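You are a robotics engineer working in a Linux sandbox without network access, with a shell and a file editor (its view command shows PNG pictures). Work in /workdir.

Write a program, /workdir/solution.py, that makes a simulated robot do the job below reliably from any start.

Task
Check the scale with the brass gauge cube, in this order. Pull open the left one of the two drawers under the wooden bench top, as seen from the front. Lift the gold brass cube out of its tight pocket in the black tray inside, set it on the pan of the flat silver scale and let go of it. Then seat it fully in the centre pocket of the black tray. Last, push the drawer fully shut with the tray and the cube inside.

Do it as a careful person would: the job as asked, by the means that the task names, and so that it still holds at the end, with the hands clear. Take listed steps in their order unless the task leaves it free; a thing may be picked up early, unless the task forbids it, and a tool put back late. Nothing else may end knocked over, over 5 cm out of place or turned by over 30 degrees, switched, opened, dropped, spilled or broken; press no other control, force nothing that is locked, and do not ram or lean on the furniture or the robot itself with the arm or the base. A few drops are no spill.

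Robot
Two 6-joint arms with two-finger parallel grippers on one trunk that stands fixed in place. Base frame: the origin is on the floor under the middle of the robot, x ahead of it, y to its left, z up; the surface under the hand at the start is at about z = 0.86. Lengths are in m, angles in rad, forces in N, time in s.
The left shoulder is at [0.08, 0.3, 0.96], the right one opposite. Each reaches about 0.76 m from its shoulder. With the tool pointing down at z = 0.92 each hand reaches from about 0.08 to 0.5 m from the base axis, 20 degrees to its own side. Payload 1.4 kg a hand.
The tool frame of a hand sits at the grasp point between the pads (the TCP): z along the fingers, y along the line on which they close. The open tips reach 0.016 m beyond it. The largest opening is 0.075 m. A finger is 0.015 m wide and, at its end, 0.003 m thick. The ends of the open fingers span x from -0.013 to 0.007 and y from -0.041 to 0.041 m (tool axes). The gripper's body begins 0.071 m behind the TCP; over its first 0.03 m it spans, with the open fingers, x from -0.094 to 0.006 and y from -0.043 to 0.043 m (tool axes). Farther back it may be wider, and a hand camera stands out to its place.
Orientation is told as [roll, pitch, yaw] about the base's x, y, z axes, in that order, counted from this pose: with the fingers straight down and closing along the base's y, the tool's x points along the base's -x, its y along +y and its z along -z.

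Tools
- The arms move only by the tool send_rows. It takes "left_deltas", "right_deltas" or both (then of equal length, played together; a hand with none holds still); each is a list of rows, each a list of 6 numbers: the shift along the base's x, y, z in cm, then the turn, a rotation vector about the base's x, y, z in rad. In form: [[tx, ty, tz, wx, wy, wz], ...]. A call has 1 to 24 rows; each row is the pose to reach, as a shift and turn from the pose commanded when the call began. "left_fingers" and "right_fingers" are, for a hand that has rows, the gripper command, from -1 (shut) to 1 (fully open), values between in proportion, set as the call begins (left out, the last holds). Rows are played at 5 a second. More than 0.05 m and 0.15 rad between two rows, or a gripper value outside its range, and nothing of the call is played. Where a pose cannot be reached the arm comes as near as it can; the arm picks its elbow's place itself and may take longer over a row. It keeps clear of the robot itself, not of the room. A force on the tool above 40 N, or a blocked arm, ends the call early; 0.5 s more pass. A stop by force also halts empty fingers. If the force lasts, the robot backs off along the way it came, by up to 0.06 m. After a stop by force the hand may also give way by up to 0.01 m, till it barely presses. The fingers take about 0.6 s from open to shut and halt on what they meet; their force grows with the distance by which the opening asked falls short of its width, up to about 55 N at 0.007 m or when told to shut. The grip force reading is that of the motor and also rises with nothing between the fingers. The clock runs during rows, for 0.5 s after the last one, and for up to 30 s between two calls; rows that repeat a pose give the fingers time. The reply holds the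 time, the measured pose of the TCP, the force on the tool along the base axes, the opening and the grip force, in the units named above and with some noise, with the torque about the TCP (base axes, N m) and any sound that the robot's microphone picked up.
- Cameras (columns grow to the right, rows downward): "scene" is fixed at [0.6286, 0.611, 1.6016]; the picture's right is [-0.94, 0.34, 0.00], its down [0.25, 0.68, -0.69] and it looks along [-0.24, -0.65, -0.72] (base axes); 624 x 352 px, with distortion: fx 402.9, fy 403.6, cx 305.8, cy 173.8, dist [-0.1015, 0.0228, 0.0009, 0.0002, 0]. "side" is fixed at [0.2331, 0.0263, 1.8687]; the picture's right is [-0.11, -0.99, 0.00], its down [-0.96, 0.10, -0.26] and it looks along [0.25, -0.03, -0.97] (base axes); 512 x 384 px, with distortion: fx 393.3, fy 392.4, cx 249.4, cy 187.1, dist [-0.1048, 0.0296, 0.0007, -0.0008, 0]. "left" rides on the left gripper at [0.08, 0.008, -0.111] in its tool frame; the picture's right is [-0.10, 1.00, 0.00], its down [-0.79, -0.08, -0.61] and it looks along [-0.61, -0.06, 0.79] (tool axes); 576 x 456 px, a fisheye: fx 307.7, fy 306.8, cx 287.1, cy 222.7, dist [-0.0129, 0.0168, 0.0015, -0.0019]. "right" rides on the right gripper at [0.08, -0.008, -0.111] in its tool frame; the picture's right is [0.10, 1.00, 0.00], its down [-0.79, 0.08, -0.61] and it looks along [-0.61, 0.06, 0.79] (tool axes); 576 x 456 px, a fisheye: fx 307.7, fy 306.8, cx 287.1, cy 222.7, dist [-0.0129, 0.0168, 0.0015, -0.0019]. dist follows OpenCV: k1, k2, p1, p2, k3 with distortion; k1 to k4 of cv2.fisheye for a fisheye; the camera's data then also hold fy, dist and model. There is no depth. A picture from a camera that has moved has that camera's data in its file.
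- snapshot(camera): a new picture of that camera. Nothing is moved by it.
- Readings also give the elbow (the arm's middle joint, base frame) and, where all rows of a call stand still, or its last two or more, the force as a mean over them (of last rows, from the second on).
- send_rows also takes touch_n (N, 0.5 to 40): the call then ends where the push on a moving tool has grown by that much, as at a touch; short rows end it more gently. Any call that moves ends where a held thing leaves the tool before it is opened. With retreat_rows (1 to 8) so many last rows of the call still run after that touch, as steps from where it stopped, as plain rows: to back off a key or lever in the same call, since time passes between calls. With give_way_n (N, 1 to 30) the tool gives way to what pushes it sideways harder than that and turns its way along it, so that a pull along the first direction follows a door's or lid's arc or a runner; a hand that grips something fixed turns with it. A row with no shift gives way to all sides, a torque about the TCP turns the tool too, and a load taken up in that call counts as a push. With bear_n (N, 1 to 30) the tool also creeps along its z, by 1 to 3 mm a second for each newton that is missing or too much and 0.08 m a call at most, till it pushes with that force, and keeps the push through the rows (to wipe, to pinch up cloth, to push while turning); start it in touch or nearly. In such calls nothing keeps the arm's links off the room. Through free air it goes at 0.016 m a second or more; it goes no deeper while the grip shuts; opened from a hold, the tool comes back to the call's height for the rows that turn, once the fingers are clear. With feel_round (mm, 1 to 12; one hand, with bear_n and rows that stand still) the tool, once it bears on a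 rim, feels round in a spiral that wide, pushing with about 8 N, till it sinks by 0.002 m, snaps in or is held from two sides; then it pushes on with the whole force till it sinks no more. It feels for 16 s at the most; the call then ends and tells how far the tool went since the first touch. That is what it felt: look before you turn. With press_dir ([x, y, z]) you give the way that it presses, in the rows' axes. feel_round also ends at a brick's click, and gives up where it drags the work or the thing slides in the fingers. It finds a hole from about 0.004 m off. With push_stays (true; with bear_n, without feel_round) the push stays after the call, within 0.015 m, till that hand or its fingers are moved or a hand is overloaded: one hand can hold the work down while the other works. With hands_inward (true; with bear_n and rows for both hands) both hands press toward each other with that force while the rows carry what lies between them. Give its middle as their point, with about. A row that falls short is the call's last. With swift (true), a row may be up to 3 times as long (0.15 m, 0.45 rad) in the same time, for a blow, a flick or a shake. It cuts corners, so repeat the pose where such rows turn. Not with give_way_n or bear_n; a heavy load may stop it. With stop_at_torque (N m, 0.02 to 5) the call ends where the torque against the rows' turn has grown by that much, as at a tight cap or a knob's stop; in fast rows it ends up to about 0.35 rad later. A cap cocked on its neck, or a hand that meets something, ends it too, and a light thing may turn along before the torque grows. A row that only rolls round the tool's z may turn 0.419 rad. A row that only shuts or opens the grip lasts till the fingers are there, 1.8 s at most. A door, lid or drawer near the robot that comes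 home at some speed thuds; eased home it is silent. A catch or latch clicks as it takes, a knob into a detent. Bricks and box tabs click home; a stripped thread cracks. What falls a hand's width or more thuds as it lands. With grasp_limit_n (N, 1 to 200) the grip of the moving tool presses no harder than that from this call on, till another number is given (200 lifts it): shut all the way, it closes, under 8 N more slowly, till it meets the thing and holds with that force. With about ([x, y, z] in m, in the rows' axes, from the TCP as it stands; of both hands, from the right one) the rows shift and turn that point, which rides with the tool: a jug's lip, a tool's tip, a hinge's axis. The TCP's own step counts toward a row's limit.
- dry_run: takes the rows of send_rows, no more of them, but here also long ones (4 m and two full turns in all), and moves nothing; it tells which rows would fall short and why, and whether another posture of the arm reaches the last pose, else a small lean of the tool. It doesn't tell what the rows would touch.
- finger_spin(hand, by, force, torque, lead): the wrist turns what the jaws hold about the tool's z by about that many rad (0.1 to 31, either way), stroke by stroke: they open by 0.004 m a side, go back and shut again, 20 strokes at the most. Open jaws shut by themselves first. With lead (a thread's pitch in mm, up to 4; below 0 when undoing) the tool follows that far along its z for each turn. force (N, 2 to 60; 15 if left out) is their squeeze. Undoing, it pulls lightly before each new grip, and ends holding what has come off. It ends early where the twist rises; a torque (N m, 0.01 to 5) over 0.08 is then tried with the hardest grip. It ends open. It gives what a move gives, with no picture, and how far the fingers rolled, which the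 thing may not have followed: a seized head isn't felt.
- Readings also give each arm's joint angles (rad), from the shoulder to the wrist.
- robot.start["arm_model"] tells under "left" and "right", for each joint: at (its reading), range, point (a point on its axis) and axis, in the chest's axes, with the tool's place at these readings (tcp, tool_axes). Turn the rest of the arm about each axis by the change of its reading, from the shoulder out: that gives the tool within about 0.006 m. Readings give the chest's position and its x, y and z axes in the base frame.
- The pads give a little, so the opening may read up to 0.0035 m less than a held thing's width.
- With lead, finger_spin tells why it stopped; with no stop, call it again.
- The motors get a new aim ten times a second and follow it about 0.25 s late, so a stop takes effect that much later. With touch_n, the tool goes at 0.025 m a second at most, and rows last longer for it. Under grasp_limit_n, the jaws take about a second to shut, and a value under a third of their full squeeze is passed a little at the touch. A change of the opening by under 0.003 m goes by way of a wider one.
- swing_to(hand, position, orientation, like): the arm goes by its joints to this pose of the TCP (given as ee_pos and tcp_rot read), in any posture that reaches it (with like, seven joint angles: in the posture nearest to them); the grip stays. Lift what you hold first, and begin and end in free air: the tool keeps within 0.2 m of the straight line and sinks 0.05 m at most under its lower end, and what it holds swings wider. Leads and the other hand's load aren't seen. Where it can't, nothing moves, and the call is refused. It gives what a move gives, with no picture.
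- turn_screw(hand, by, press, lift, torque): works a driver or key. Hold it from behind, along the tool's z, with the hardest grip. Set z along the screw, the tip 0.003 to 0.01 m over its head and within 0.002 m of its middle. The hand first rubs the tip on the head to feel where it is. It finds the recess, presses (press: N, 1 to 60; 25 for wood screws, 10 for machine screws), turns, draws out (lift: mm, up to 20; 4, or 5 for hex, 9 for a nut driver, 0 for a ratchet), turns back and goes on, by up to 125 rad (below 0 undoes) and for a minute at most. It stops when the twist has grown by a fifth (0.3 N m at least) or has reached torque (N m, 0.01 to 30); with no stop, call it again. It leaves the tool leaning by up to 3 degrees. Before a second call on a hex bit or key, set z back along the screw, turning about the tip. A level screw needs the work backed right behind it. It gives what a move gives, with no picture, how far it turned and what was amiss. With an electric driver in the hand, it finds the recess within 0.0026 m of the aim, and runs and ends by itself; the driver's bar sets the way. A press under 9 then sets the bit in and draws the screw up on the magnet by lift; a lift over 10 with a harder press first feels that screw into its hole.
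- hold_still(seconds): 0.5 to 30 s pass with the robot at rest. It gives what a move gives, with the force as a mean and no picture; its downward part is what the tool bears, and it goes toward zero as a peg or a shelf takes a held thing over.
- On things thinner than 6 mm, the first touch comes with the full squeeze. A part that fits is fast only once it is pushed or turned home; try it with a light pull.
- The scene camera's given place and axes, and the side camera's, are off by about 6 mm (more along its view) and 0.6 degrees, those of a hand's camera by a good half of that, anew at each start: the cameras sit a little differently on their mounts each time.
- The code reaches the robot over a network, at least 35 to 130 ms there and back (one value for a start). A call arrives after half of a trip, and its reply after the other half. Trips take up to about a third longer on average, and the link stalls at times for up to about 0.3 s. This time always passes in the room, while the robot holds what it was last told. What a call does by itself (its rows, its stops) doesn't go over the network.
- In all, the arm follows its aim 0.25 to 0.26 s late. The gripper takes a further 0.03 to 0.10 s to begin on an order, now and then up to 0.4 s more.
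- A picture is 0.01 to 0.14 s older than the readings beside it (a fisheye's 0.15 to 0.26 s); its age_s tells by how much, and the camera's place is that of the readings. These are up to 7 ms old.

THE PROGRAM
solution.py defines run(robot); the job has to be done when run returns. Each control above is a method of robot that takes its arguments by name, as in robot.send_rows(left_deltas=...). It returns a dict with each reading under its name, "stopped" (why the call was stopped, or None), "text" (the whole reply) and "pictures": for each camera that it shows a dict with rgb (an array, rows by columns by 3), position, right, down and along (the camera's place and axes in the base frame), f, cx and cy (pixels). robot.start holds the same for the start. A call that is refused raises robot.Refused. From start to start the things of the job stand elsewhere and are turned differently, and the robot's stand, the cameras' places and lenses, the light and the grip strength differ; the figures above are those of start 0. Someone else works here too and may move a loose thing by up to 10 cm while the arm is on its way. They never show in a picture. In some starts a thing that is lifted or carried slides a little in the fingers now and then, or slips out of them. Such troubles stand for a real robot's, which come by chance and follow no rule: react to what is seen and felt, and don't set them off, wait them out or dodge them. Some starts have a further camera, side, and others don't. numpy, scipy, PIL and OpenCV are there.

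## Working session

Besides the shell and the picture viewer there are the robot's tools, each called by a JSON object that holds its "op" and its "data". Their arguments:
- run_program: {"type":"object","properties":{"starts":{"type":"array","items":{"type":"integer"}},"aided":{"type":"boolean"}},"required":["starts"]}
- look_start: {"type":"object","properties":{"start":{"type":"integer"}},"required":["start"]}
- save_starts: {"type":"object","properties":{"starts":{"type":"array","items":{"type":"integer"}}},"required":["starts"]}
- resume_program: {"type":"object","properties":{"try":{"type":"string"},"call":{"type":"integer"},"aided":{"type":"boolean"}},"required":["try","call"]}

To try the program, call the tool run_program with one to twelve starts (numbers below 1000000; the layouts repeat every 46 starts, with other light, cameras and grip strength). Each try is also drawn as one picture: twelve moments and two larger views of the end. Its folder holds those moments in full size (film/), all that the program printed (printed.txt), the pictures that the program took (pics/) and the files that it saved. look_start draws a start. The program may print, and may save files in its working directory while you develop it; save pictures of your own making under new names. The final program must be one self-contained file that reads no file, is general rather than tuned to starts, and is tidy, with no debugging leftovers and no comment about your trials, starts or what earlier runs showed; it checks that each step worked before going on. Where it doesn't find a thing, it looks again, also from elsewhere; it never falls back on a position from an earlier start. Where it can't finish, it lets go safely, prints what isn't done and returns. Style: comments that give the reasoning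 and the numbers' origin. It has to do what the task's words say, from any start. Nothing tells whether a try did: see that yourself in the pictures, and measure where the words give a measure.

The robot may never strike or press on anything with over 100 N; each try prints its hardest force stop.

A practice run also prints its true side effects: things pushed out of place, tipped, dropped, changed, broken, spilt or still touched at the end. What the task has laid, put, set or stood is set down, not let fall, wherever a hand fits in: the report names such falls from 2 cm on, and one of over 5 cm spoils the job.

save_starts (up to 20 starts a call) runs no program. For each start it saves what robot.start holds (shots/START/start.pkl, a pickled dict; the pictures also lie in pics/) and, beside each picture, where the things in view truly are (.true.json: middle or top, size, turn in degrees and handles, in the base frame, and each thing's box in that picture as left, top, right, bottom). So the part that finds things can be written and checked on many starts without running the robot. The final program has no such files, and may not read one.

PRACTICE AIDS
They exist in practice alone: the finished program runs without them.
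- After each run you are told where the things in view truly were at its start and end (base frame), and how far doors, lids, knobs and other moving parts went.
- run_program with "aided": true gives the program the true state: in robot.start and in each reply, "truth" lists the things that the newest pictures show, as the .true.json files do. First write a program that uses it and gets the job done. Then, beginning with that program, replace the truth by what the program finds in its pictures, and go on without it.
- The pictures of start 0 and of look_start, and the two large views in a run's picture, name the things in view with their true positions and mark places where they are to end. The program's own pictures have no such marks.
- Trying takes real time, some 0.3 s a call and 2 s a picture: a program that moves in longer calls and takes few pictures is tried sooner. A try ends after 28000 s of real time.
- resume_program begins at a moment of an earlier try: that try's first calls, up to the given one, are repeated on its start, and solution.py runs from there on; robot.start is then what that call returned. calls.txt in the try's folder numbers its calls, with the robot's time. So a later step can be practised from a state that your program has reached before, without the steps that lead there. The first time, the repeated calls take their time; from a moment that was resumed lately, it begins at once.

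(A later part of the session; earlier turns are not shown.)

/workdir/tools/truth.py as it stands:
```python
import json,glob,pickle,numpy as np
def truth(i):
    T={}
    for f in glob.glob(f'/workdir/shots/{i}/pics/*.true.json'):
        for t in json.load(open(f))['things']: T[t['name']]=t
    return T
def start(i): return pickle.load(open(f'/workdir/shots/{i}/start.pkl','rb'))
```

View /workdir/pics/m_scene_0.png

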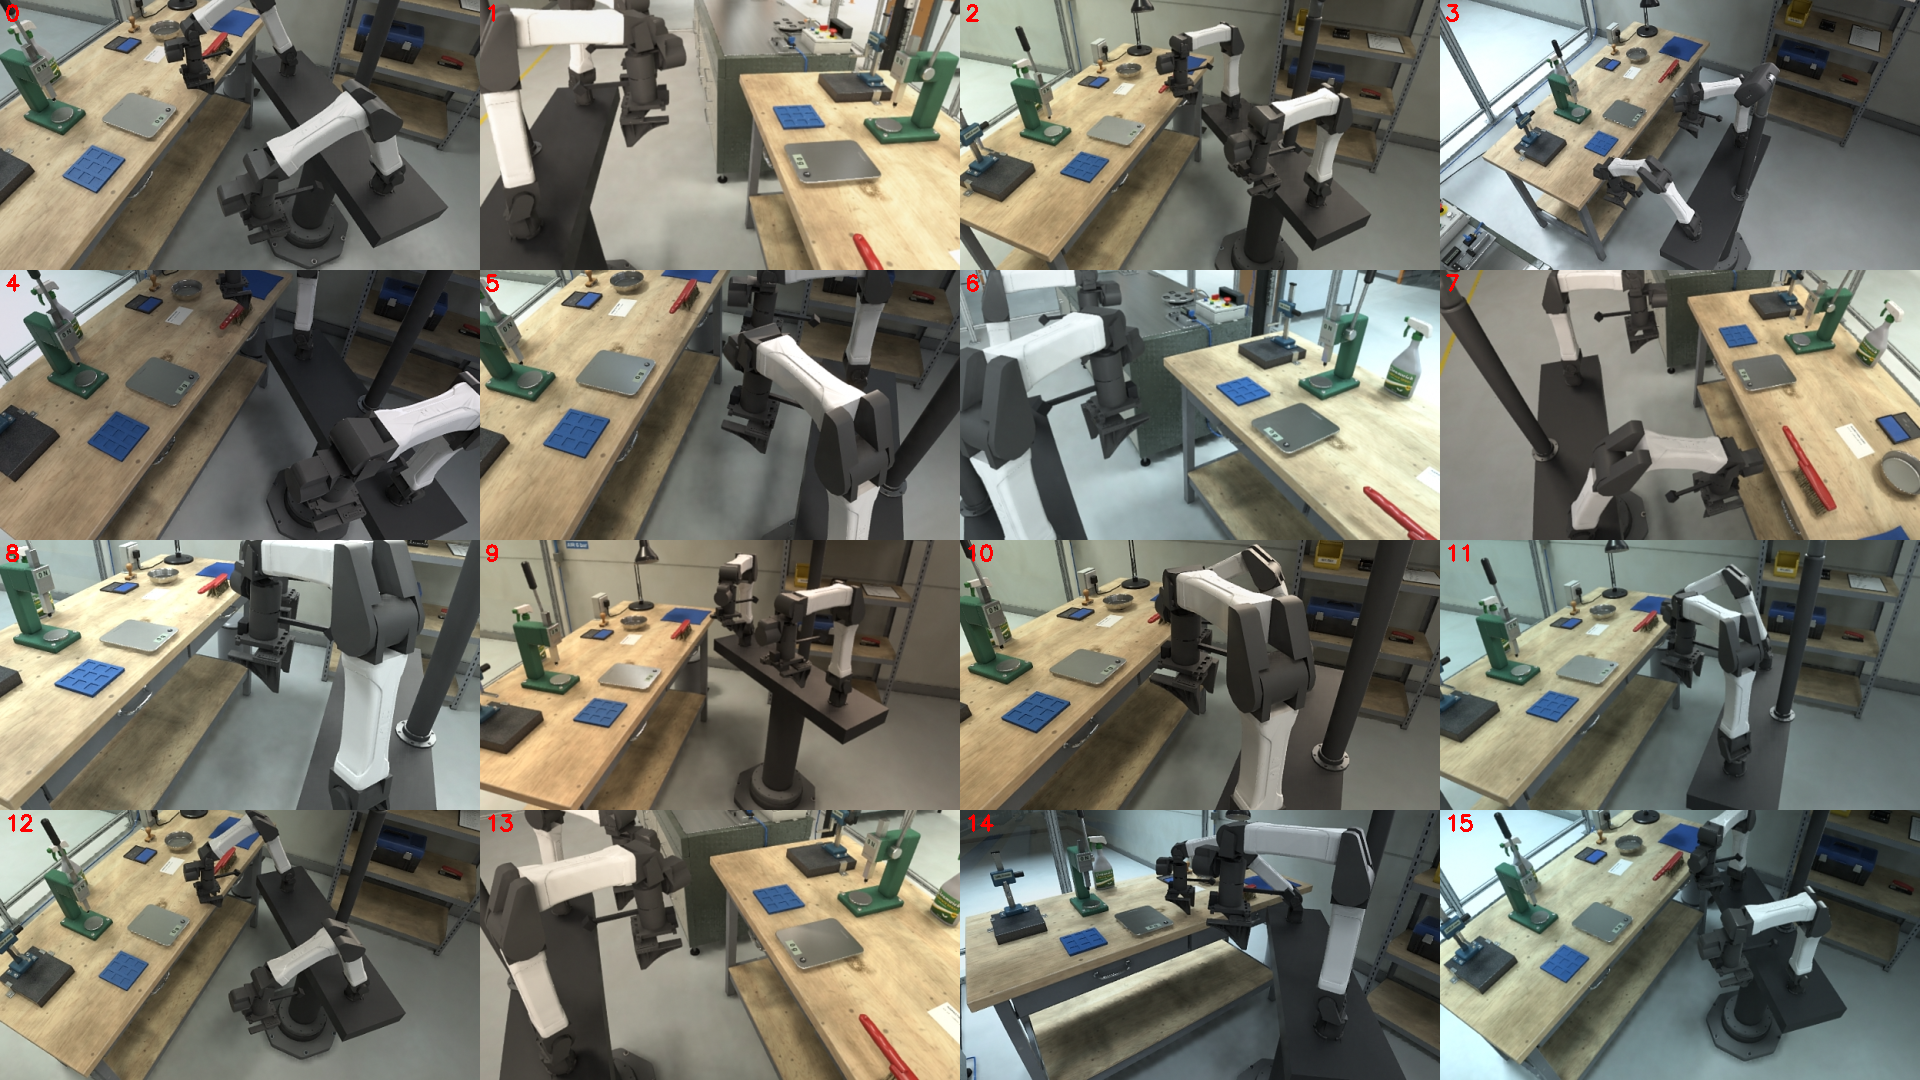

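View /workdir/pics/m_side_0.png

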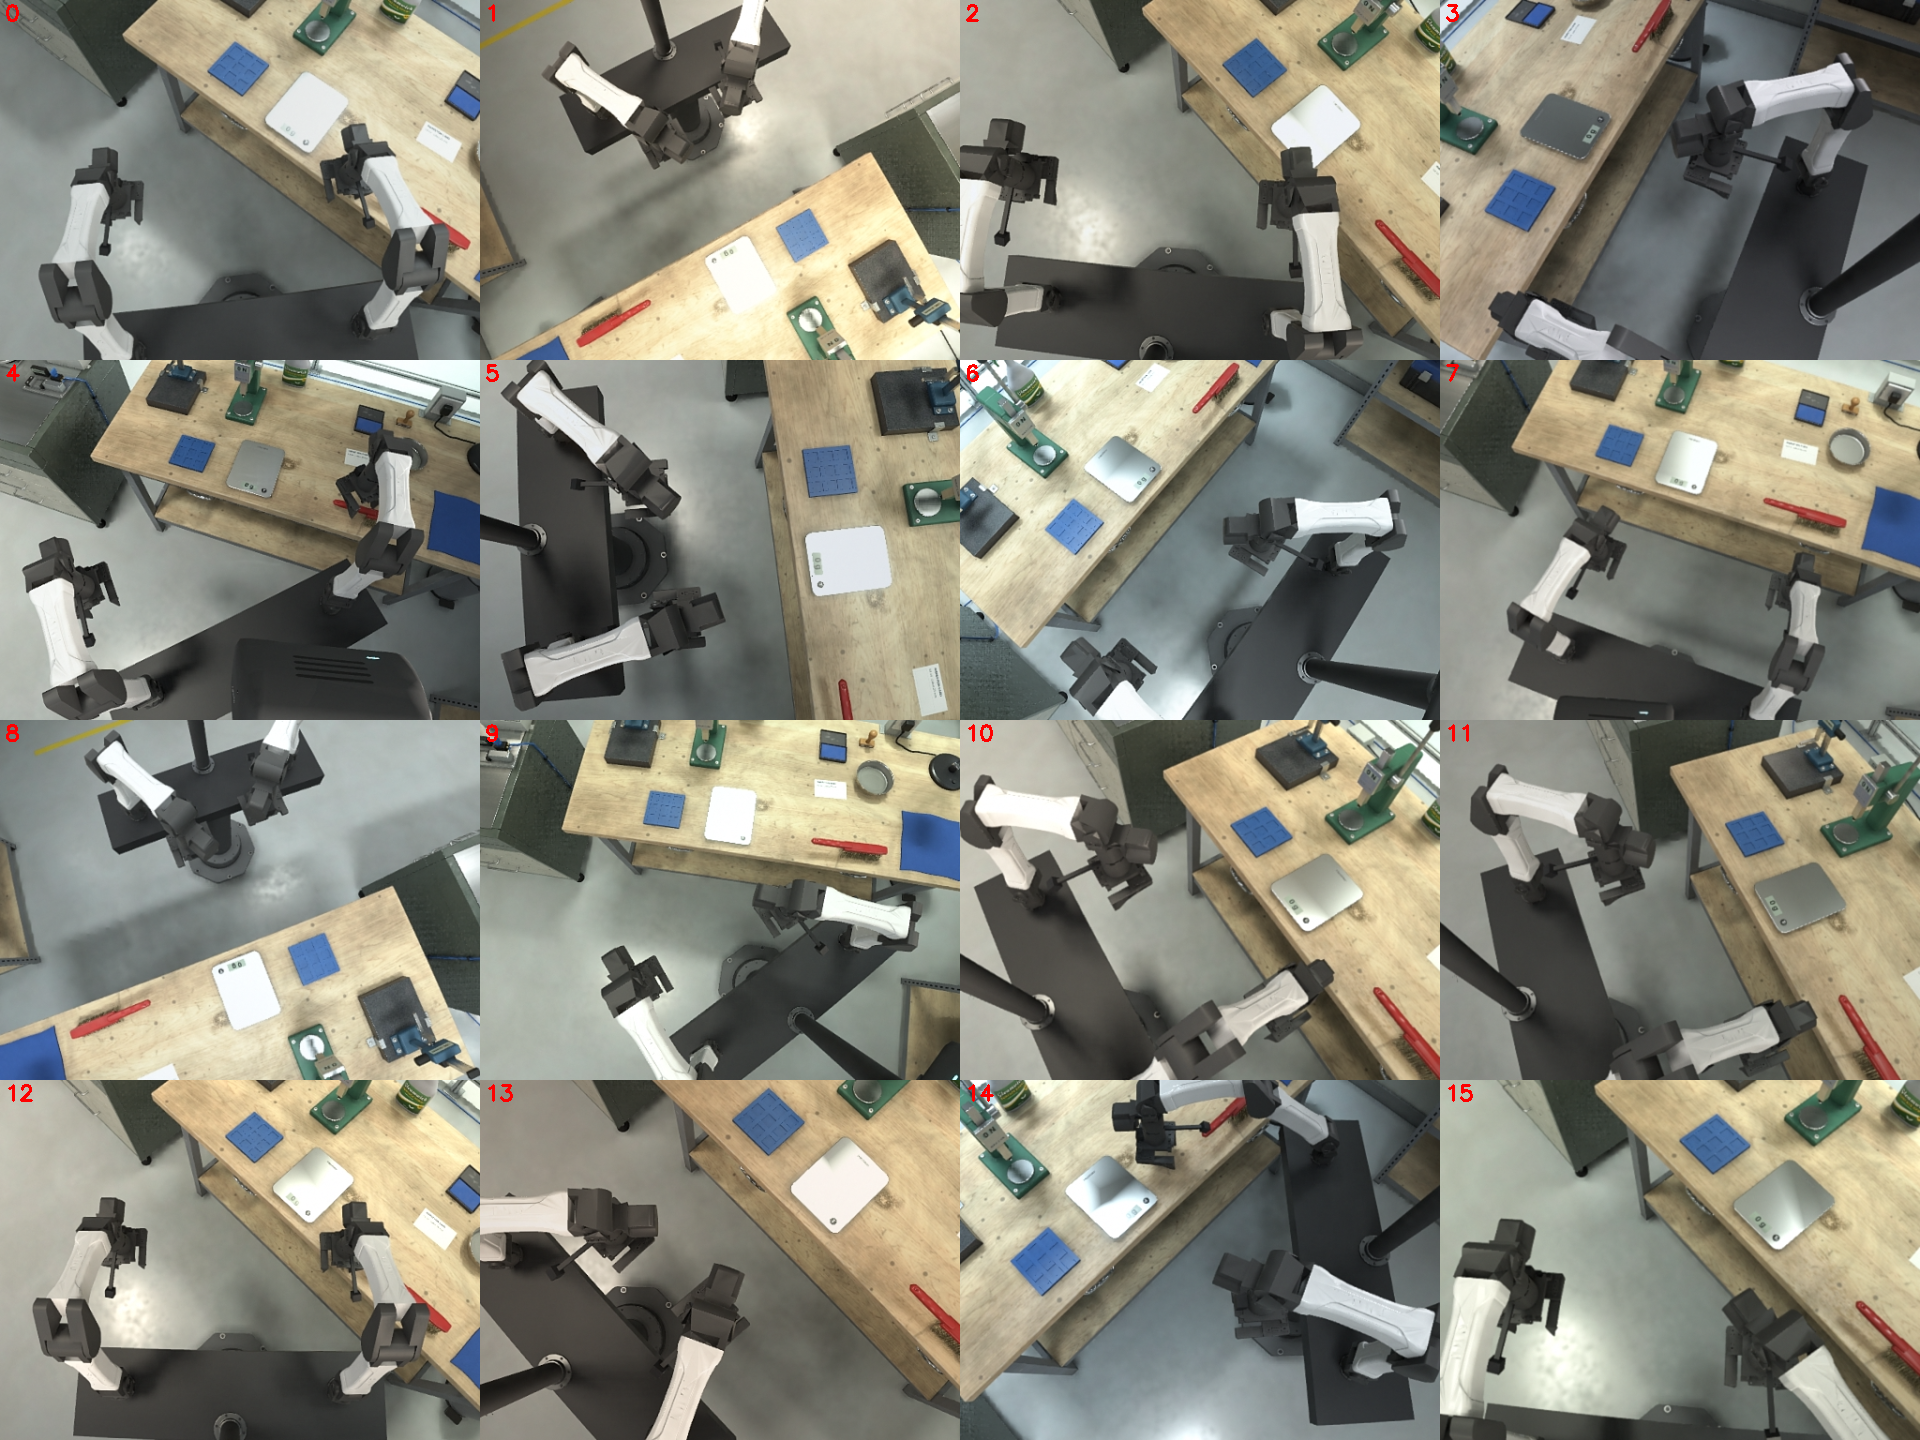

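```bash
cd /workdir; python3 -c "
import sys; sys.path.insert(0,'tools')
from truth import *
from collections import Counter
C=Counter()
for i in range(60):
    T=truth(i); s=start(i)
    d=T['left inspection bench drawer']; h=np.array(d['handles'][0]); a=-np.array(d['axis']); a/=np.linalg.norm(a); v=np.array([-a[1],a[0],0])
    C[(tuple(h[:2]),round(a[0],2))]+=i<46
    out=[]
    for n in ['parts scale','blue cube tray','hand brush','inspection card','right inspection bench drawer','parts scale tare button']:
        if n in T:
            c=np.array(T[n]['centre'])-h; out.append('%s %.3f %.3f %s'%(n[:11],c@a,c@v,T[n].get('yaw')))
    print(i,out)
for k,v in sorted(C.items(),key=lambda x:(x[0][1],x[0][0])): print(k,v)
for i in range(60):
    T=truth(i)
    if 'blue cube tray' in T: print(T['blue cube tray']); break
for i in range(46):
    s=start(i); print(i, s['left_ee_pos'],s['left_tcp_rot'],s['right_ee_pos'],s['right_tcp_rot'],[ (c,s['pictures'][c]['rgb'].shape[:2],s['pictures'][c]['model'],round(s['pictures'][c]['f'])) for c in s['pictures']])
"
```

```text
0 ['parts scale 0.124 -0.183 -135.0', 'hand brush 0.054 -0.614 -132.0', 'inspection  0.303 -0.554 -131.0', 'right inspe 0.193 -0.708 None', 'parts scale 0.038 -0.239 None']
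1 ['parts scale 0.038 -0.239 None']
2 ['parts scale 0.124 -0.184 -135.0', 'hand brush 0.054 -0.614 -132.0', 'parts scale 0.038 -0.239 None']
3 ['blue cube t 0.114 0.066 -90.0']
4 ['parts scale 0.124 -0.184 -135.0', 'hand brush 0.054 -0.614 -132.0', 'inspection  0.305 -0.554 -131.0', 'right inspe 0.194 -0.708 None', 'parts scale 0.038 -0.239 None']
5 ['parts scale 0.038 -0.239 None']
6 []
7 ['hand brush 0.054 -0.614 -87.0']
8 ['parts scale 0.038 -0.239 None']
9 ['hand brush 0.054 -0.614 -132.0', 'parts scale 0.038 -0.239 None']
10 ['parts scale 0.124 -0.184 -90.0', 'hand brush 0.054 -0.614 -87.0', 'parts scale 0.038 -0.239 None']
11 ['hand brush 0.054 -0.614 -87.0', 'parts scale 0.038 -0.239 None']
12 ['parts scale 0.124 -0.183 -135.0', 'hand brush 0.054 -0.614 -132.0', 'inspection  0.303 -0.554 -131.0', 'right inspe 0.193 -0.708 None', 'parts scale 0.038 -0.239 None']
13 ['parts scale 0.038 -0.239 None']
14 ['parts scale 0.124 -0.184 -135.0', 'hand brush 0.054 -0.614 -132.0', 'inspection  0.304 -0.554 -131.0', 'right inspe 0.193 -0.708 None', 'parts scale 0.038 -0.239 None']
15 ['hand brush 0.054 -0.615 -132.0', 'parts scale 0.037 -0.240 None']
16 ['hand brush 0.054 -0.614 -87.0', 'parts scale 0.038 -0.239 None']
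17 ['parts scale 0.038 -0.239 None']
18 ['parts scale 0.124 -0.185 -135.0', 'hand brush 0.054 -0.614 -132.0', 'inspection  0.304 -0.554 -131.0', 'right inspe 0.194 -0.709 None', 'parts scale 0.038 -0.239 None']
19 ['parts scale 0.038 -0.239 None']
20 ['hand brush 0.054 -0.614 -132.0', 'inspection  0.304 -0.554 -131.0', 'right inspe 0.194 -0.709 None', 'parts scale 0.038 -0.239 None']
21 ['parts scale 0.038 -0.239 None']
22 ['parts scale 0.038 -0.239 None']
23 ['parts scale 0.124 -0.183 -135.0', 'blue cube t 0.115 0.066 -135.0', 'hand brush 0.054 -0.614 -132.0', 'inspection  0.304 -0.553 -131.0', 'right inspe 0.194 -0.707 None', 'parts scale 0.038 -0.239 None']
24 ['parts scale 0.124 -0.183 -135.0', 'hand brush 0.054 -0.614 -132.0', 'inspection  0.303 -0.554 -131.0', 'right inspe 0.193 -0.708 None', 'parts scale 0.038 -0.239 None']
25 ['parts scale 0.124 -0.183 -135.0', 'hand brush 0.054 -0.614 -132.0', 'inspection  0.303 -0.554 -131.0', 'right inspe 0.193 -0.708 None', 'parts scale 0.038 -0.239 None']
26 ['parts scale 0.038 -0.239 None']
27 ['parts scale 0.124 -0.185 -135.0', 'hand brush 0.054 -0.614 -132.0', 'parts scale 0.038 -0.239 None']
28 ['parts scale 0.038 -0.239 None']
29 ['parts scale 0.124 -0.184 -135.0', 'hand brush 0.054 -0.614 -132.0', 'parts scale 0.038 -0.239 None']
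30 ['parts scale 0.124 -0.183 -135.0', 'blue cube t 0.115 0.066 -135.0', 'hand brush 0.054 -0.614 -132.0', 'inspection  0.304 -0.553 -131.0', 'right inspe 0.194 -0.707 None', 'parts scale 0.038 -0.239 None']
31 ['parts scale 0.038 -0.239 None']
32 ['parts scale 0.124 -0.185 -135.0', 'hand brush 0.054 -0.614 -132.0', 'parts scale 0.038 -0.239 None']
33 []
34 ['parts scale 0.038 -0.239 None']
35 ['parts scale 0.124 -0.185 -135.0', 'hand brush 0.054 -0.614 -132.0', 'inspection  0.304 -0.554 -131.0', 'right inspe 0.194 -0.709 None', 'parts scale 0.038 -0.239 None']
36 ['parts scale 0.124 -0.183 -135.0', 'hand brush 0.054 -0.614 -132.0', 'parts scale 0.038 -0.239 None']
37 ['parts scale 0.038 -0.239 None']
38 ['hand brush 0.054 -0.614 -87.0', 'parts scale 0.038 -0.239 None']
39 ['parts scale 0.038 -0.239 None']
40 []
41 ['parts scale 0.124 -0.184 -90.0', 'blue cube t 0.114 0.066 -90.0', 'hand brush 0.054 -0.614 -87.0', 'parts scale 0.038 -0.239 None']
42 ['hand brush 0.054 -0.614 -132.0', 'parts scale 0.038 -0.239 None']
43 ['parts scale 0.038 -0.239 None']
44 ['parts scale 0.124 -0.183 -135.0', 'hand brush 0.054 -0.614 -132.0', 'inspection  0.303 -0.554 -131.0', 'right inspe 0.193 -0.708 None', 'parts scale 0.038 -0.239 None']
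45 ['parts scale 0.038 -0.239 None']
46 ['parts scale 0.124 -0.183 -135.0', 'hand brush 0.054 -0.614 -132.0', 'parts scale 0.038 -0.239 None']
47 ['parts scale 0.038 -0.239 None']
48 ['parts scale 0.124 -0.184 -135.0', 'hand brush 0.054 -0.614 -132.0', 'parts scale 0.038 -0.239 None']
49 ['parts scale 0.038 -0.239 None']
50 ['parts scale 0.124 -0.184 -135.0', 'hand brush 0.054 -0.614 -132.0', 'inspection  0.305 -0.554 -131.0', 'right inspe 0.194 -0.708 None', 'parts scale 0.038 -0.239 None']
51 []
52 ['blue cube t 0.114 0.066 -90.0']
53 ['hand brush 0.054 -0.614 -87.0']
54 ['parts scale 0.038 -0.239 None']
55 ['hand brush 0.054 -0.614 -132.0', 'parts scale 0.038 -0.239 None']
56 ['parts scale 0.124 -0.184 -90.0', 'hand brush 0.054 -0.614 -87.0', 'parts scale 0.038 -0.239 None']
57 ['hand brush 0.054 -0.614 -87.0', 'parts scale 0.038 -0.239 None']
58 ['parts scale 0.124 -0.183 -135.0', 'hand brush 0.054 -0.614 -132.0', 'inspection  0.303 -0.554 -131.0', 'right inspe 0.193 -0.708 None', 'parts scale 0.038 -0.239 None']
59 ['parts scale 0.038 -0.239 None']
((np.float64(0.643), np.float64(-0.171)), np.float64(0.71)) 1
((np.float64(0.643), np.float64(-0.1)), np.float64(0.71)) 2
((np.float64(0.643), np.float64(-0.03)), np.float64(0.71)) 2
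((np.float64(0.679), np.float64(0.006)), np.float64(0.71)) 4
((np.float64(0.714), np.float64(-0.1)), np.float64(0.71)) 1
((np.float64(0.714), np.float64(-0.03)), np.float64(0.71)) 8
((np.float64(0.714), np.float64(0.041)), np.float64(0.71)) 1
((np.float64(0.75), np.float64(0.006)), np.float64(0.71)) 1
((np.float64(0.626), np.float64(-0.116)), np.float64(1.0)) 1
((np.float64(0.626), np.float64(-0.016)), np.float64(1.0)) 10
((np.float64(0.626), np.float64(0.084)), np.float64(1.0)) 2
((np.float64(0.626), np.float64(0.184)), np.float64(1.0)) 3
((np.float64(0.676), np.float64(0.034)), np.float64(1.0)) 9
((np.float64(0.676), np.float64(0.334)), np.float64(1.0)) 1
{'name': 'blue cube tray', 'centre': [0.74, 0.05, 0.865], 'size': [0.136, 0.136, 0.011], 'yaw': -90.0, 'tilt': 0, 'foot_top_z': [0.86, 0.871], 'box': [70, 386, 191, 448]}
0 [0.3992, 0.2992, 0.886] [-0.005, -0.009, -0.005] [0.3976, -0.2996, 0.8848] [-0.005, -0.004, 0.01] [('scene', (352, 624), 'radial', 403), ('right', (456, 576), 'fisheye', 308), ('left', (456, 576), 'fisheye', 308), ('side', (384, 512), 'radial', 393)]
1 [0.2582, 0.0917, 1.002] [0.002, -0.009, -0.004] [0.2935, -0.157, 1.0013] [0.005, 0.003, 0.0] [('scene', (352, 624), 'radial', 439), ('right', (456, 576), 'fisheye', 308), ('left', (456, 576), 'fisheye', 308), ('side', (384, 512), 'radial', 298)]
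2 [0.3053, 0.2998, 1.0333] [0.005, 0.0, -0.009] [0.2936, -0.2633, 1.034] [0.007, -0.005, 0.0] [('scene', (352, 624), 'radial', 439), ('right', (456, 576), 'fisheye', 308), ('left', (456, 576), 'fisheye', 308), ('side', (384, 512), 'radial', 404)]
3 [0.398, 0.2995, 0.882] [0.005, 0.0, -0.01] [0.2416, -0.133, 1.0366] [0.009, -0.016, 0.0] [('scene', (352, 624), 'radial', 439), ('right', (456, 576), 'fisheye', 308), ('left', (456, 576), 'fisheye', 308), ('side', (384, 512), 'radial', 442)]
4 [0.3059, 0.2981, 1.0319] [-0.005, -0.002, -0.007] [0.2446, -0.4782, 1.032] [-0.014, 0.002, -0.002] [('scene', (352, 624), 'radial', 395), ('right', (456, 576), 'fisheye', 308), ('left', (456, 576), 'fisheye', 308), ('side', (384, 512), 'radial', 334)]
5 [0.2687, 0.0518, 1.0024] [0.0, -0.009, -0.003] [0.3147, -0.2371, 1.0016] [0.005, 0.002, 0.0] [('scene', (352, 624), 'radial', 439), ('right', (456, 576), 'fisheye', 308), ('left', (456, 576), 'fisheye', 308), ('side', (384, 512), 'radial', 403)]
6 [0.3064, 0.3, 1.0332] [0.005, -0.005, -0.008] [0.2384, -0.1319, 1.0341] [0.008, -0.002, 0.0] [('scene', (352, 624), 'radial', 439), ('right', (456, 576), 'fisheye', 308), ('left', (456, 576), 'fisheye', 308), ('side', (384, 512), 'radial', 359)]
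7 [0.3003, 0.2551, 1.0332] [-0.005, -0.002, -0.002] [0.3976, -0.2973, 0.8848] [0.005, -0.005, 0.01] [('scene', (352, 624), 'radial', 382), ('right', (456, 576), 'fisheye', 308), ('left', (456, 576), 'fisheye', 308), ('side', (384, 512), 'radial', 459)]
8 [0.2554, 0.0928, 1.0023] [-0.008, 0.003, -0.004] [0.2994, -0.1455, 1.002] [0.007, 0.0, 0.002] [('scene', (352, 624), 'radial', 439), ('right', (456, 576), 'fisheye', 308), ('left', (456, 576), 'fisheye', 308), ('side', (384, 512), 'radial', 296)]
9 [0.3061, 0.3003, 1.0331] [0.009, -0.002, -0.009] [0.2476, -0.1164, 1.0336] [0.002, -0.007, 0.002] [('scene', (352, 624), 'radial', 439), ('right', (456, 576), 'fisheye', 308), ('left', (456, 576), 'fisheye', 308), ('side', (384, 512), 'radial', 311)]
10 [0.245, 0.1161, 1.0327] [0.004, 0.012, -0.004] [0.3986, -0.3008, 0.8845] [-0.005, -0.005, 0.006] [('scene', (352, 624), 'radial', 419), ('right', (456, 576), 'fisheye', 308), ('left', (456, 576), 'fisheye', 308), ('side', (384, 512), 'radial', 416)]
11 [0.2397, 0.132, 1.0342] [-0.007, -0.002, 0.002] [0.3969, -0.3006, 0.8848] [0.007, -0.001, 0.002] [('scene', (352, 624), 'radial', 439), ('right', (456, 576), 'fisheye', 308), ('left', (456, 576), 'fisheye', 308), ('side', (384, 512), 'radial', 426)]
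12 [0.3962, 0.2998, 0.8876] [0.007, 0.003, -0.009] [0.3958, -0.303, 0.8853] [-0.007, 0.003, 0.0] [('scene', (352, 624), 'radial', 439), ('right', (456, 576), 'fisheye', 308), ('left', (456, 576), 'fisheye', 308), ('side', (384, 512), 'radial', 365)]
13 [0.2603, 0.0843, 1.0017] [0.0, -0.005, -0.003] [0.2899, -0.1627, 1.0012] [0.007, 0.006, 0.003] [('scene', (352, 624), 'radial', 439), ('right', (456, 576), 'fisheye', 308), ('left', (456, 576), 'fisheye', 308), ('side', (384, 512), 'radial', 430)]
14 [0.2819, 0.1801, 1.033] [0.002, -0.005, -0.005] [0.4968, -0.299, 0.8856] [-0.007, -0.001, 0.009] [('scene', (352, 624), 'radial', 372), ('right', (456, 576), 'fisheye', 308), ('left', (456, 576), 'fisheye', 308), ('side', (384, 512), 'radial', 402)]
15 [0.3066, 0.3024, 1.0309] [0.007, -0.006, 0.0] [0.2417, -0.1247, 1.0335] [0.009, 0.002, 0.002] [('scene', (352, 624), 'radial', 439), ('right', (456, 576), 'fisheye', 308), ('left', (456, 576), 'fisheye', 308), ('side', (384, 512), 'radial', 473)]
16 [0.2448, 0.1223, 1.0331] [-0.002, -0.004, -0.002] [0.397, -0.3, 0.8844] [-0.007, 0.0, 0.009] [('scene', (352, 624), 'radial', 407), ('right', (456, 576), 'fisheye', 308), ('left', (456, 576), 'fisheye', 308), ('side', (384, 512), 'radial', 473)]
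17 [0.2637, 0.0741, 1.0021] [0.0, -0.009, -0.002] [0.2806, -0.181, 1.0019] [0.007, -0.002, -0.003] [('scene', (352, 624), 'radial', 439), ('right', (456, 576), 'fisheye', 308), ('left', (456, 576), 'fisheye', 308), ('side', (384, 512), 'radial', 384)]
18 [0.2488, 0.1146, 1.0329] [-0.002, -0.009, -0.002] [0.3977, -0.2981, 0.8858] [0.005, -0.007, 0.01] [('scene', (352, 624), 'radial', 405), ('right', (456, 576), 'fisheye', 308), ('left', (456, 576), 'fisheye', 308), ('side', (384, 512), 'radial', 473)]
19 [0.3062, 0.2989, 1.0332] [-0.001, -0.004, -0.01] [0.3096, -0.2876, 1.0334] [0.005, -0.007, 0.0] [('scene', (352, 624), 'radial', 439), ('right', (456, 576), 'fisheye', 308), ('left', (456, 576), 'fisheye', 308), ('side', (384, 512), 'radial', 295)]
20 [0.3065, 0.3013, 1.0336] [0.007, -0.007, -0.005] [0.2278, -0.4942, 1.036] [-0.023, -0.01, -0.002] [('scene', (352, 624), 'radial', 439), ('right', (456, 576), 'fisheye', 308), ('left', (456, 576), 'fisheye', 308), ('side', (384, 512), 'radial', 373)]
21 [0.3075, 0.2978, 1.0328] [-0.003, -0.009, -0.009] [0.2783, -0.1852, 1.0332] [-0.005, -0.002, 0.003] [('scene', (352, 624), 'radial', 439), ('right', (456, 576), 'fisheye', 308), ('left', (456, 576), 'fisheye', 308), ('side', (384, 512), 'radial', 295)]
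22 [0.2625, 0.0776, 1.002] [-0.004, -0.009, -0.003] [0.293, -0.1578, 1.0019] [0.009, -0.002, 0.004] [('scene', (352, 624), 'radial', 439), ('right', (456, 576), 'fisheye', 308), ('left', (456, 576), 'fisheye', 308), ('side', (384, 512), 'radial', 300)]
23 [0.2418, 0.1254, 1.0336] [-0.007, 0.004, -0.002] [0.397, -0.3029, 0.8854] [-0.007, -0.002, 0.0] [('scene', (352, 624), 'radial', 439), ('right', (456, 576), 'fisheye', 308), ('left', (456, 576), 'fisheye', 308), ('side', (384, 512), 'radial', 345)]
24 [0.2458, 0.1168, 1.0333] [-0.011, -0.002, -0.002] [0.3987, -0.2996, 0.8851] [-0.005, -0.007, 0.009] [('scene', (352, 624), 'radial', 291), ('right', (456, 576), 'fisheye', 308), ('left', (456, 576), 'fisheye', 308), ('side', (384, 512), 'radial', 473)]
25 [0.3982, 0.2973, 0.8884] [-0.007, -0.007, -0.01] [0.3964, -0.3031, 0.8871] [-0.005, 0.002, -0.002] [('scene', (352, 624), 'radial', 438), ('right', (456, 576), 'fisheye', 308), ('left', (456, 576), 'fisheye', 308), ('side', (384, 512), 'radial', 473)]
26 [0.3061, 0.2993, 1.0332] [-0.007, -0.003, -0.005] [0.2831, -0.1817, 1.0331] [0.019, -0.028, -0.002] [('scene', (352, 624), 'radial', 439), ('right', (456, 576), 'fisheye', 308), ('left', (456, 576), 'fisheye', 308), ('side', (384, 512), 'radial', 344)]
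27 [0.2454, 0.1226, 1.0331] [0.002, -0.005, 0.0] [0.2455, -0.117, 1.0335] [0.009, 0.0, 0.002] [('scene', (352, 624), 'radial', 439), ('right', (456, 576), 'fisheye', 308), ('left', (456, 576), 'fisheye', 308), ('side', (384, 512), 'radial', 473)]
28 [0.3057, 0.3, 1.0333] [0.005, -0.002, -0.01] [0.2728, -0.284, 1.0338] [0.007, -0.002, 0.0] [('scene', (352, 624), 'radial', 439), ('right', (456, 576), 'fisheye', 308), ('left', (456, 576), 'fisheye', 308), ('side', (384, 512), 'radial', 418)]
29 [0.3052, 0.2995, 1.0326] [-0.005, 0.002, -0.004] [0.3011, -0.2544, 1.0336] [0.007, -0.002, -0.002] [('scene', (352, 624), 'radial', 439), ('right', (456, 576), 'fisheye', 308), ('left', (456, 576), 'fisheye', 308), ('side', (384, 512), 'radial', 357)]
30 [0.2407, 0.1271, 1.0339] [-0.01, 0.0, -0.004] [0.3983, -0.2993, 0.8849] [-0.005, -0.005, 0.01] [('scene', (352, 624), 'radial', 410), ('right', (456, 576), 'fisheye', 308), ('left', (456, 576), 'fisheye', 308), ('side', (384, 512), 'radial', 373)]
31 [0.2699, 0.0369, 1.0034] [-0.014, 0.0, -0.001] [0.2877, -0.1673, 1.0016] [0.005, 0.002, 0.001] [('scene', (352, 624), 'radial', 439), ('right', (456, 576), 'fisheye', 308), ('left', (456, 576), 'fisheye', 308), ('side', (384, 512), 'radial', 392)]
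32 [0.3054, 0.2993, 1.0323] [-0.007, 0.002, -0.005] [0.2408, -0.1287, 1.0336] [0.002, -0.003, 0.005] [('scene', (352, 624), 'radial', 376), ('right', (456, 576), 'fisheye', 308), ('left', (456, 576), 'fisheye', 308), ('side', (384, 512), 'radial', 441)]
33 [0.3032, 0.2999, 1.0316] [0.005, 0.012, -0.011] [0.2483, -0.1156, 1.0327] [-0.003, -0.005, 0.002] [('scene', (352, 624), 'radial', 439), ('right', (456, 576), 'fisheye', 308), ('left', (456, 576), 'fisheye', 308), ('side', (384, 512), 'radial', 288)]
34 [0.3055, 0.3014, 1.0328] [0.007, 0.0, -0.005] [0.2735, -0.1899, 1.0338] [0.01, 0.0, 0.002] [('scene', (352, 624), 'radial', 439), ('right', (456, 576), 'fisheye', 308), ('left', (456, 576), 'fisheye', 308), ('side', (384, 512), 'radial', 463)]
35 [0.2709, 0.1937, 1.0336] [-0.004, 0.003, -0.003] [0.4006, -0.2981, 0.8892] [0.004, -0.007, 0.009] [('scene', (352, 624), 'radial', 439), ('right', (456, 576), 'fisheye', 308), ('left', (456, 576), 'fisheye', 308), ('side', (384, 512), 'radial', 404)]
36 [0.3063, 0.3, 1.0322] [0.005, -0.002, -0.01] [0.2852, -0.1752, 1.033] [0.0, -0.01, 0.003] [('scene', (352, 624), 'radial', 386), ('right', (456, 576), 'fisheye', 308), ('left', (456, 576), 'fisheye', 308), ('side', (384, 512), 'radial', 362)]
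37 [0.3103, 0.3011, 1.0323] [-0.002, -0.019, 0.0] [0.2798, -0.1782, 1.0334] [0.002, 0.011, 0.004] [('scene', (352, 624), 'radial', 439), ('right', (456, 576), 'fisheye', 308), ('left', (456, 576), 'fisheye', 308), ('side', (384, 512), 'radial', 291)]
38 [0.2857, 0.1742, 1.0332] [0.0, -0.009, -0.002] [0.3941, -0.3003, 0.885] [0.007, 0.012, 0.0] [('scene', (352, 624), 'radial', 439), ('right', (456, 576), 'fisheye', 308), ('left', (456, 576), 'fisheye', 308), ('side', (384, 512), 'radial', 373)]
39 [0.2694, 0.0488, 1.0024] [-0.002, -0.009, -0.004] [0.3143, -0.2369, 1.0015] [0.007, 0.003, -0.002] [('scene', (352, 624), 'radial', 340), ('right', (456, 576), 'fisheye', 308), ('left', (456, 576), 'fisheye', 308), ('side', (384, 512), 'radial', 311)]
40 [0.3036, 0.3, 1.0317] [0.007, 0.014, -0.011] [0.2459, -0.1203, 1.0332] [0.002, -0.009, 0.004] [('scene', (352, 624), 'radial', 439), ('right', (456, 576), 'fisheye', 308), ('left', (456, 576), 'fisheye', 308), ('side', (384, 512), 'radial', 414)]
41 [0.3967, 0.2986, 0.886] [-0.007, 0.002, -0.007] [0.3976, -0.3024, 0.8846] [-0.005, -0.005, 0.0] [('scene', (352, 624), 'radial', 439), ('right', (456, 576), 'fisheye', 308), ('left', (456, 576), 'fisheye', 308), ('side', (384, 512), 'radial', 396)]
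42 [0.3057, 0.3004, 1.0328] [-0.005, -0.002, -0.004] [0.2441, -0.1234, 1.0329] [-0.004, -0.003, 0.004] [('scene', (352, 624), 'radial', 373), ('right', (456, 576), 'fisheye', 308), ('left', (456, 576), 'fisheye', 308), ('side', (384, 512), 'radial', 473)]
43 [0.3061, 0.3, 1.0319] [0.007, -0.002, -0.009] [0.2845, -0.1799, 1.0326] [0.021, -0.028, 0.002] [('scene', (352, 624), 'radial', 439), ('right', (456, 576), 'fisheye', 308), ('left', (456, 576), 'fisheye', 308), ('side', (384, 512), 'radial', 358)]
44 [0.3976, 0.3002, 0.887] [-0.007, -0.003, 0.0] [0.3978, -0.3026, 0.8855] [-0.007, -0.007, 0.002] [('scene', (352, 624), 'radial', 308), ('right', (456, 576), 'fisheye', 308), ('left', (456, 576), 'fisheye', 308), ('side', (384, 512), 'radial', 464)]
45 [0.3067, 0.3019, 1.0305] [0.004, -0.005, 0.0] [0.2904, -0.1719, 1.0326] [0.021, -0.031, -0.003] [('scene', (352, 624), 'radial', 329), ('right', (456, 576), 'fisheye', 308), ('left', (456, 576), 'fisheye', 308), ('side', (384, 512), 'radial', 469)]
```

```bash
cd /workdir; python3 -c "
import sys; sys.path.insert(0,'tools')
from truth import *
import cv2
ims=[]
for i,box in [(1,(120,0,330,230)),(6,(60,0,290,260)),(13,(100,0,330,230)),(14,(60,150,290,330))]:
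    im=start(i)['pictures']['scene']['rgb'][:,:,::-1]
    c=im[box[1]:box[3],box[0]:box[2]]
    c=((c/255.)**0.6*255).astype('uint8')
    c=cv2.resize(c,None,fx=3,fy=3,interpolation=cv2.INTER_CUBIC)
    o=np.zeros((780,690,3),'uint8'); o[:c.shape[0],:c.shape[1]]=c; ims.append(o)
cv2.imwrite('pics/g.png',np.vstack([np.hstack(ims[:2]),np.hstack(ims[2:])]))
"
cat > tools/kin.py <<'E'
import numpy as np, pickle
from scipy.spatial.transform import Rotation as Rot
from scipy.optimize import least_squares
S=pickle.load(open('/workdir/shots/0/start.pkl','rb'))
R0=np.diag([-1.,1,-1])
def rot(v): return Rot.from_rotvec(v).as_matrix()
class Arm:
    def __init__(s,side,st=S):
        m=st['arm_model'][side]; s.idx=[0,1,3,4,5,6]
        s.at=np.array(m['at'])[s.idx]; s.rng=np.array(m['range'])[s.idx]
        s.pt=np.array(m['point'])[s.idx]+np.array(st['chest position']); s.ax=np.array(m['axis'])[s.idx]; s.ax/=np.linalg.norm(s.ax,axis=1)[:,None]
        s.tcp=np.array(m['tcp'])+np.array(st['chest position']); s.R=Rot.from_matrix(np.array(m['tool_axes']).T).as_matrix()
    def fk(s,q,full=False):
        R=np.eye(3); t=np.zeros(3); P=[];A=[]
        for i in range(6):
            P.append(R@s.pt[i]+t); A.append(R@s.ax[i])
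            r=rot(s.ax[i]*(q[i]-s.at[i])); t=t+R@(s.pt[i]-r@s.pt[i]); R=R@r
        if full: return R@s.tcp+t,R@s.R,np.array(P),np.array(A)
        return R@s.tcp+t,R@s.R
    def ik(s,p,R,q0=None,margin=0.0):
        q=np.array(s.at if q0 is None else q0,float)
        for it in range(80):
            a,B,P,A=s.fk(q,True)
            e=np.r_[p-a,0.2*Rot.from_matrix(R@B.T).as_rotvec()]
            if np.linalg.norm(e)<1e-5: break
            J=np.vstack([np.cross(A,a-P).T,0.2*A.T])
            d=J.T@np.linalg.solve(J@J.T+1e-5*np.eye(6),e)
            d*=min(1,0.3/np.abs(d).max())
            q=np.clip(q+d,s.rng[:,0]+margin,s.rng[:,1]-margin)
        return q,np.linalg.norm(e)
def tool(yaw,tilt,roll=0):
    return rot([0,0,yaw])@rot([0,-tilt,0])@rot([0,0,roll])@R0
E
python3 -c "
import sys; sys.path.insert(0,'tools')
from kin import *
a=Arm('right')
for z in [0.895,0.72]:
  for tilt in [0,15,30,40,45,50,55,60,65,70,75,80,90]:
    ok=[]; q=None
    for x in np.arange(0.15,0.9,0.005):
        q1,e=a.ik(np.array([x,-0.3,z]),tool(0,np.radians(tilt)),q)
        if e<1e-3: ok.append(x); q=q1
    print(z,tilt,round(min(ok),3),round(max(ok),3),q.round(2))
"
```

```text
0.895 0 0.15 0.515 [-0.    1.07  0.55  1.52  1.57 -0.  ]
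0.895 15 0.15 0.585 [-0.    1.24  0.2   1.44  1.57 -0.  ]
0.895 30 0.15 0.65 [-0.    1.18  0.37  1.07  1.57 -0.  ]
0.895 40 0.15 0.695 [-0.    1.24  0.32  0.88  1.57 -0.  ]
0.895 45 0.175 0.715 [-0.    1.22  0.4   0.73  1.57 -0.  ]
0.895 50 0.2 0.735 [-0.    1.24  0.42  0.61  1.57 -0.  ]
0.895 55 0.17 0.755 [-0.    1.29  0.38  0.51  1.57 -0.  ]
0.895 60 0.24 0.77 [-0.    1.27  0.48  0.34  1.57 -0.  ]
0.895 65 0.315 0.79 [-0.    1.42  0.24  0.34  1.57 -0.  ]
0.895 70 0.355 0.8 [-0.    1.34  0.48  0.1   1.57 -0.  ]
0.895 75 0.38 0.815 [-0.    1.45  0.32  0.06  1.57 -0.  ]
0.895 80 0.395 0.825 [-0.    1.53  0.24 -0.03  1.57 -0.  ]
0.895 90 0.535 0.835 [-0.    1.55  0.37 -0.35  1.57  0.  ]
0.72 0 0.15 0.55 [-0.    1.48  0.42  1.24  1.57 -0.  ]
0.72 15 0.185 0.615 [-0.    1.51  0.36  1.02  1.57 -0.  ]
0.72 30 0.25 0.675 [-0.    1.48  0.46  0.67  1.57 -0.  ]
0.72 40 0.285 0.715 [-0.    1.56  0.38  0.51  1.57 -0.  ]
0.72 45 0.295 0.73 [-0.    1.53  0.47  0.35  1.57 -0.  ]
0.72 50 0.33 0.75 [-0.    1.66  0.27  0.34  1.57 -0.  ]
0.72 55 0.37 0.76 [-0.    1.58  0.48  0.12  1.57 -0.  ]
0.72 60 0.415 0.775 [-0.    1.67  0.35  0.07  1.57 -0.  ]
0.72 65 0.455 0.785 [-0.    1.7   0.36 -0.06  1.57 -0.  ]
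0.72 70 0.5 0.79 [-0.    1.68  0.48 -0.24  1.57 -0.  ]
0.72 75 0.54 0.795 [-0.    1.72  0.48 -0.37  1.57 -0.  ]
0.72 80 0.58 0.8 [-0.    1.8   0.39 -0.45  1.57 -0.  ]
0.72 90 0.65 0.795 [-0.    1.86  0.45 -0.74  1.57  0.  ]
```

View /workdir/pics/g.png

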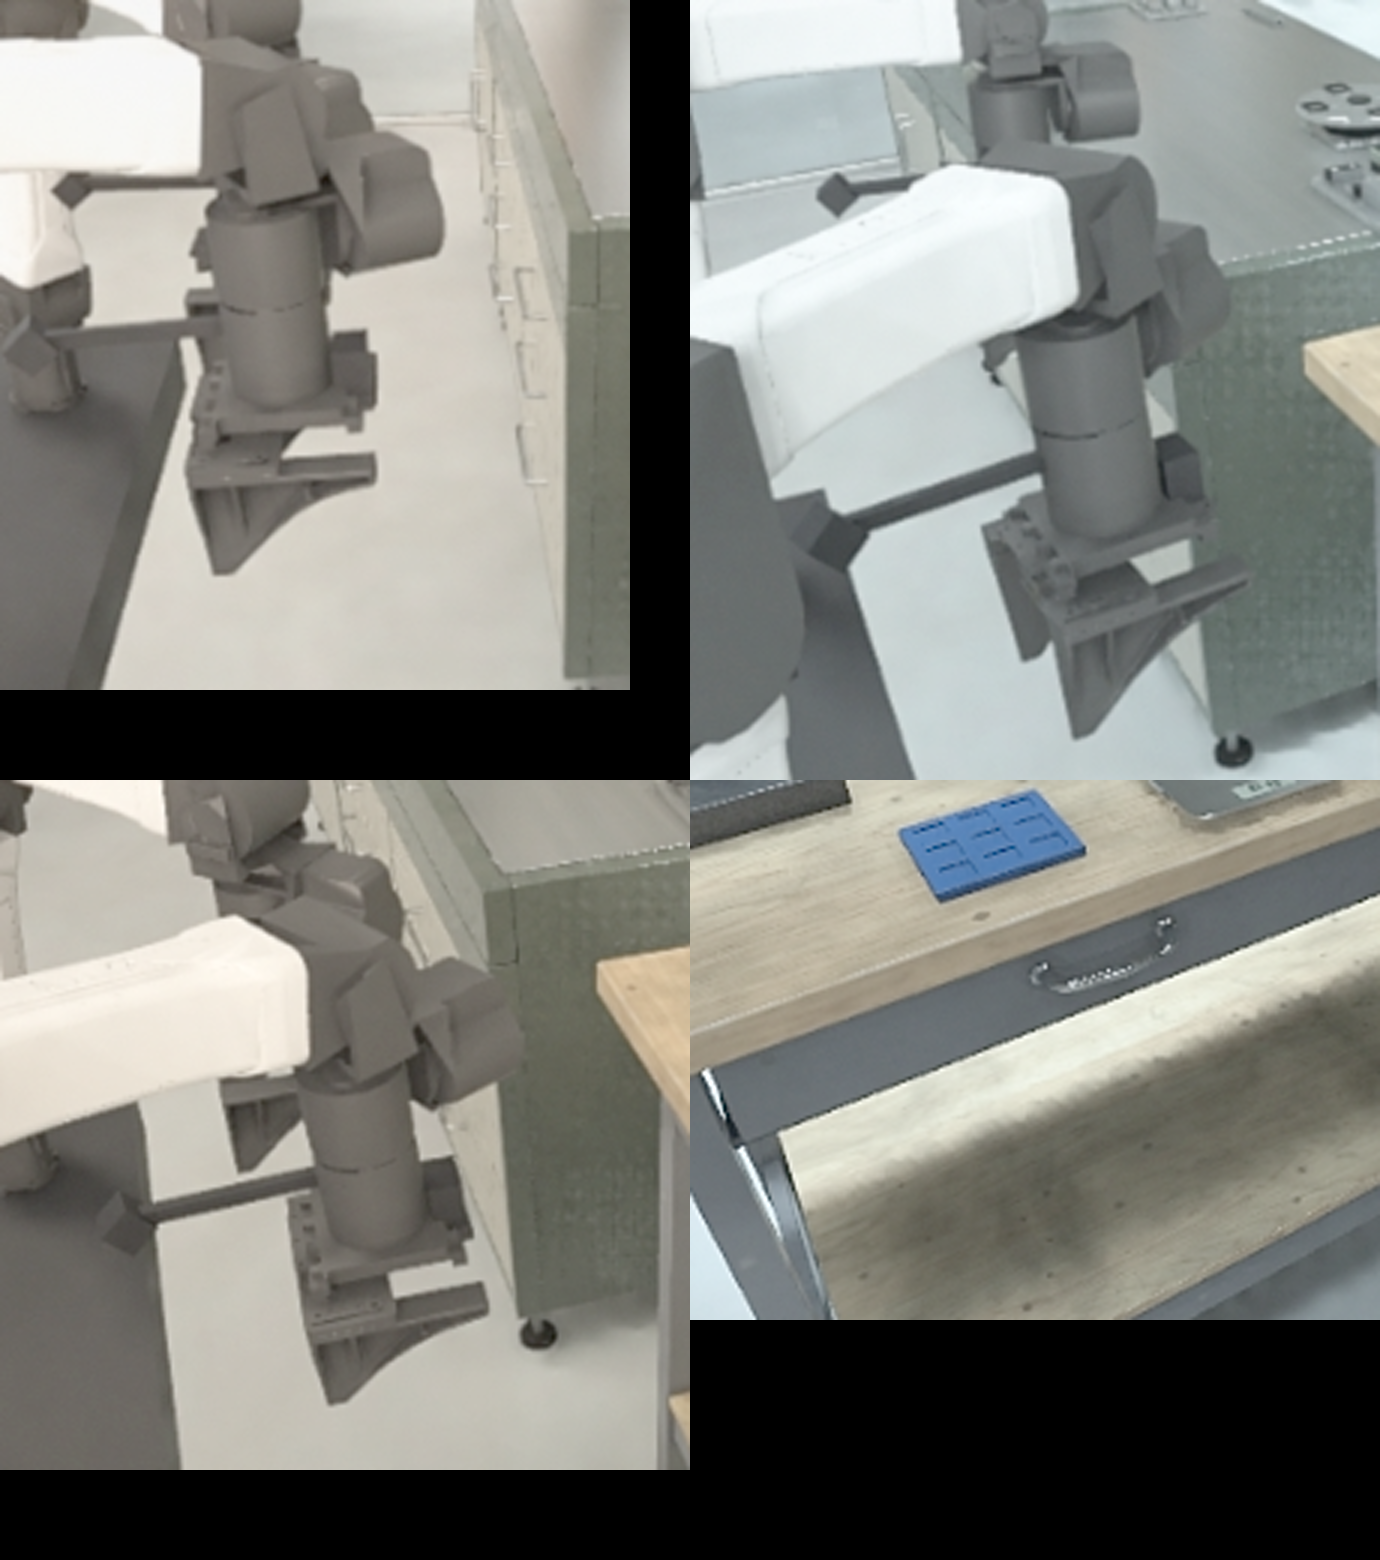

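```bash
cd /workdir; cat > tools/explib.py <<'E'
import numpy as np, pickle, time
from scipy.spatial.transform import Rotation as Rot
R0=np.diag([-1.,1,-1])
np.set_printoptions(precision=4,suppress=True,linewidth=200)
def rot(v): return Rot.from_rotvec(v).as_matrix()
def rv(R): return Rot.from_matrix(R).as_rotvec()
def tool(yaw,tilt,roll=0):
    return rot([0,0,yaw])@rot([0,-tilt,0])@rot([0,0,roll])@R0
class X:
    def __init__(s,robot):
        s.r=robot; s.last=robot.start; s.log=[]
    def pose(s,h):
        return np.array(s.last[h+'_ee_pos']),Rot.from_euler('xyz',s.last[h+'_tcp_rot']).as_matrix()@R0
    def note(s,tag,r,h):
        s.last=r; s.log.append((tag,r))
        print(tag,'t',r['time_s'],'p',r[h+'_ee_pos'],'rot',r[h+'_tcp_rot'],'F',r[h+'_ft_force'],'gap',r[h+'_finger_gap'],r[h+'_grip_force'],'q',r[h+'_joint angles'],'stop',r['stopped'],list(r.get('pictures',{})))
        return r
    def rows(s,h,d,w,step=0.03,astep=0.12,hold=0):
        n=int(max(1,np.ceil(np.linalg.norm(d)/step),np.ceil(np.linalg.norm(w)/astep)))
        return [list(np.r_[d*100,w]*k/n) for k in list(range(1,n+1))+[n]*hold]
    def rel(s,h,d,w=(0,0,0),tag='rel',fingers=None,step=0.03,astep=0.12,hold=0,**kw):
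        rows=np.array(s.rows(h,np.array(d,float),np.array(w,float),step,astep,hold))
        if fingers is not None: kw[h+'_fingers']=fingers
        base=np.zeros(6)
        for i in range(0,len(rows),24):
            part=rows[i:i+24]
            r=s.note(tag,s.r.send_rows(**{h+'_deltas':(part-base).tolist()},**kw),h); base=part[-1]
            if r['stopped']: break
        return r
    def go(s,h,p,R=None,**kw):
        a,B=s.pose(h)
        return s.rel(h,np.array(p)-a,np.zeros(3) if R is None else rv(R@B.T),**kw)
    def snap(s,c,tag='snap'):
        r=s.r.snapshot(camera=c); s.log.append((tag,r)); return r
    def save(s): pickle.dump(s.log,open('log.pkl','wb'))
def things(r): 
    t=r.get('truth')
    if isinstance(t,dict): t=t.get('things',t)
    return {x['name']:x for x in t}
E
cat tools/explib.py > solution.py; cat >> solution.py <<'E'
def run(robot):
    x=X(robot)
    print(robot.start['truth'])
    print([m for m in dir(robot) if not m.startswith('_')])
    d=things(robot.start)['left inspection bench drawer']
    H=np.array(d['handles'][0]); u=-np.array(d['axis']); u/=np.linalg.norm(u); yaw=np.arctan2(u[1],u[0])
    try:
        r=x.go('left',H-0.22*u+[0,0,0.15],tool(yaw,np.radians(40)),tag='look'); print(r['text']); print(r.keys())
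        r=x.snap('left'); print(r['text']); print(r.keys())
        r=x.go('left',H-0.16*u+[0,0,0.07],tool(yaw,np.radians(55)),tag='look2'); x.snap('left')
        r=x.go('left',H-0.12*u+[0,0,0.05],tool(yaw,np.radians(65))@rot([0,0,np.pi/2]),tag='look3'); x.snap('left');x.snap('scene');x.snap('side')
        r=x.go('left',H-0.05*u+[0,0,0.025],tool(yaw,np.radians(65))@rot([0,0,np.pi/2]),tag='look4'); x.snap('left');x.snap('scene')
        r=robot.dry_run(right_deltas=[[50,0,-10,0,-1.1,0]]); print(r)
    finally: x.save()
E
```

```text
(no output)
```

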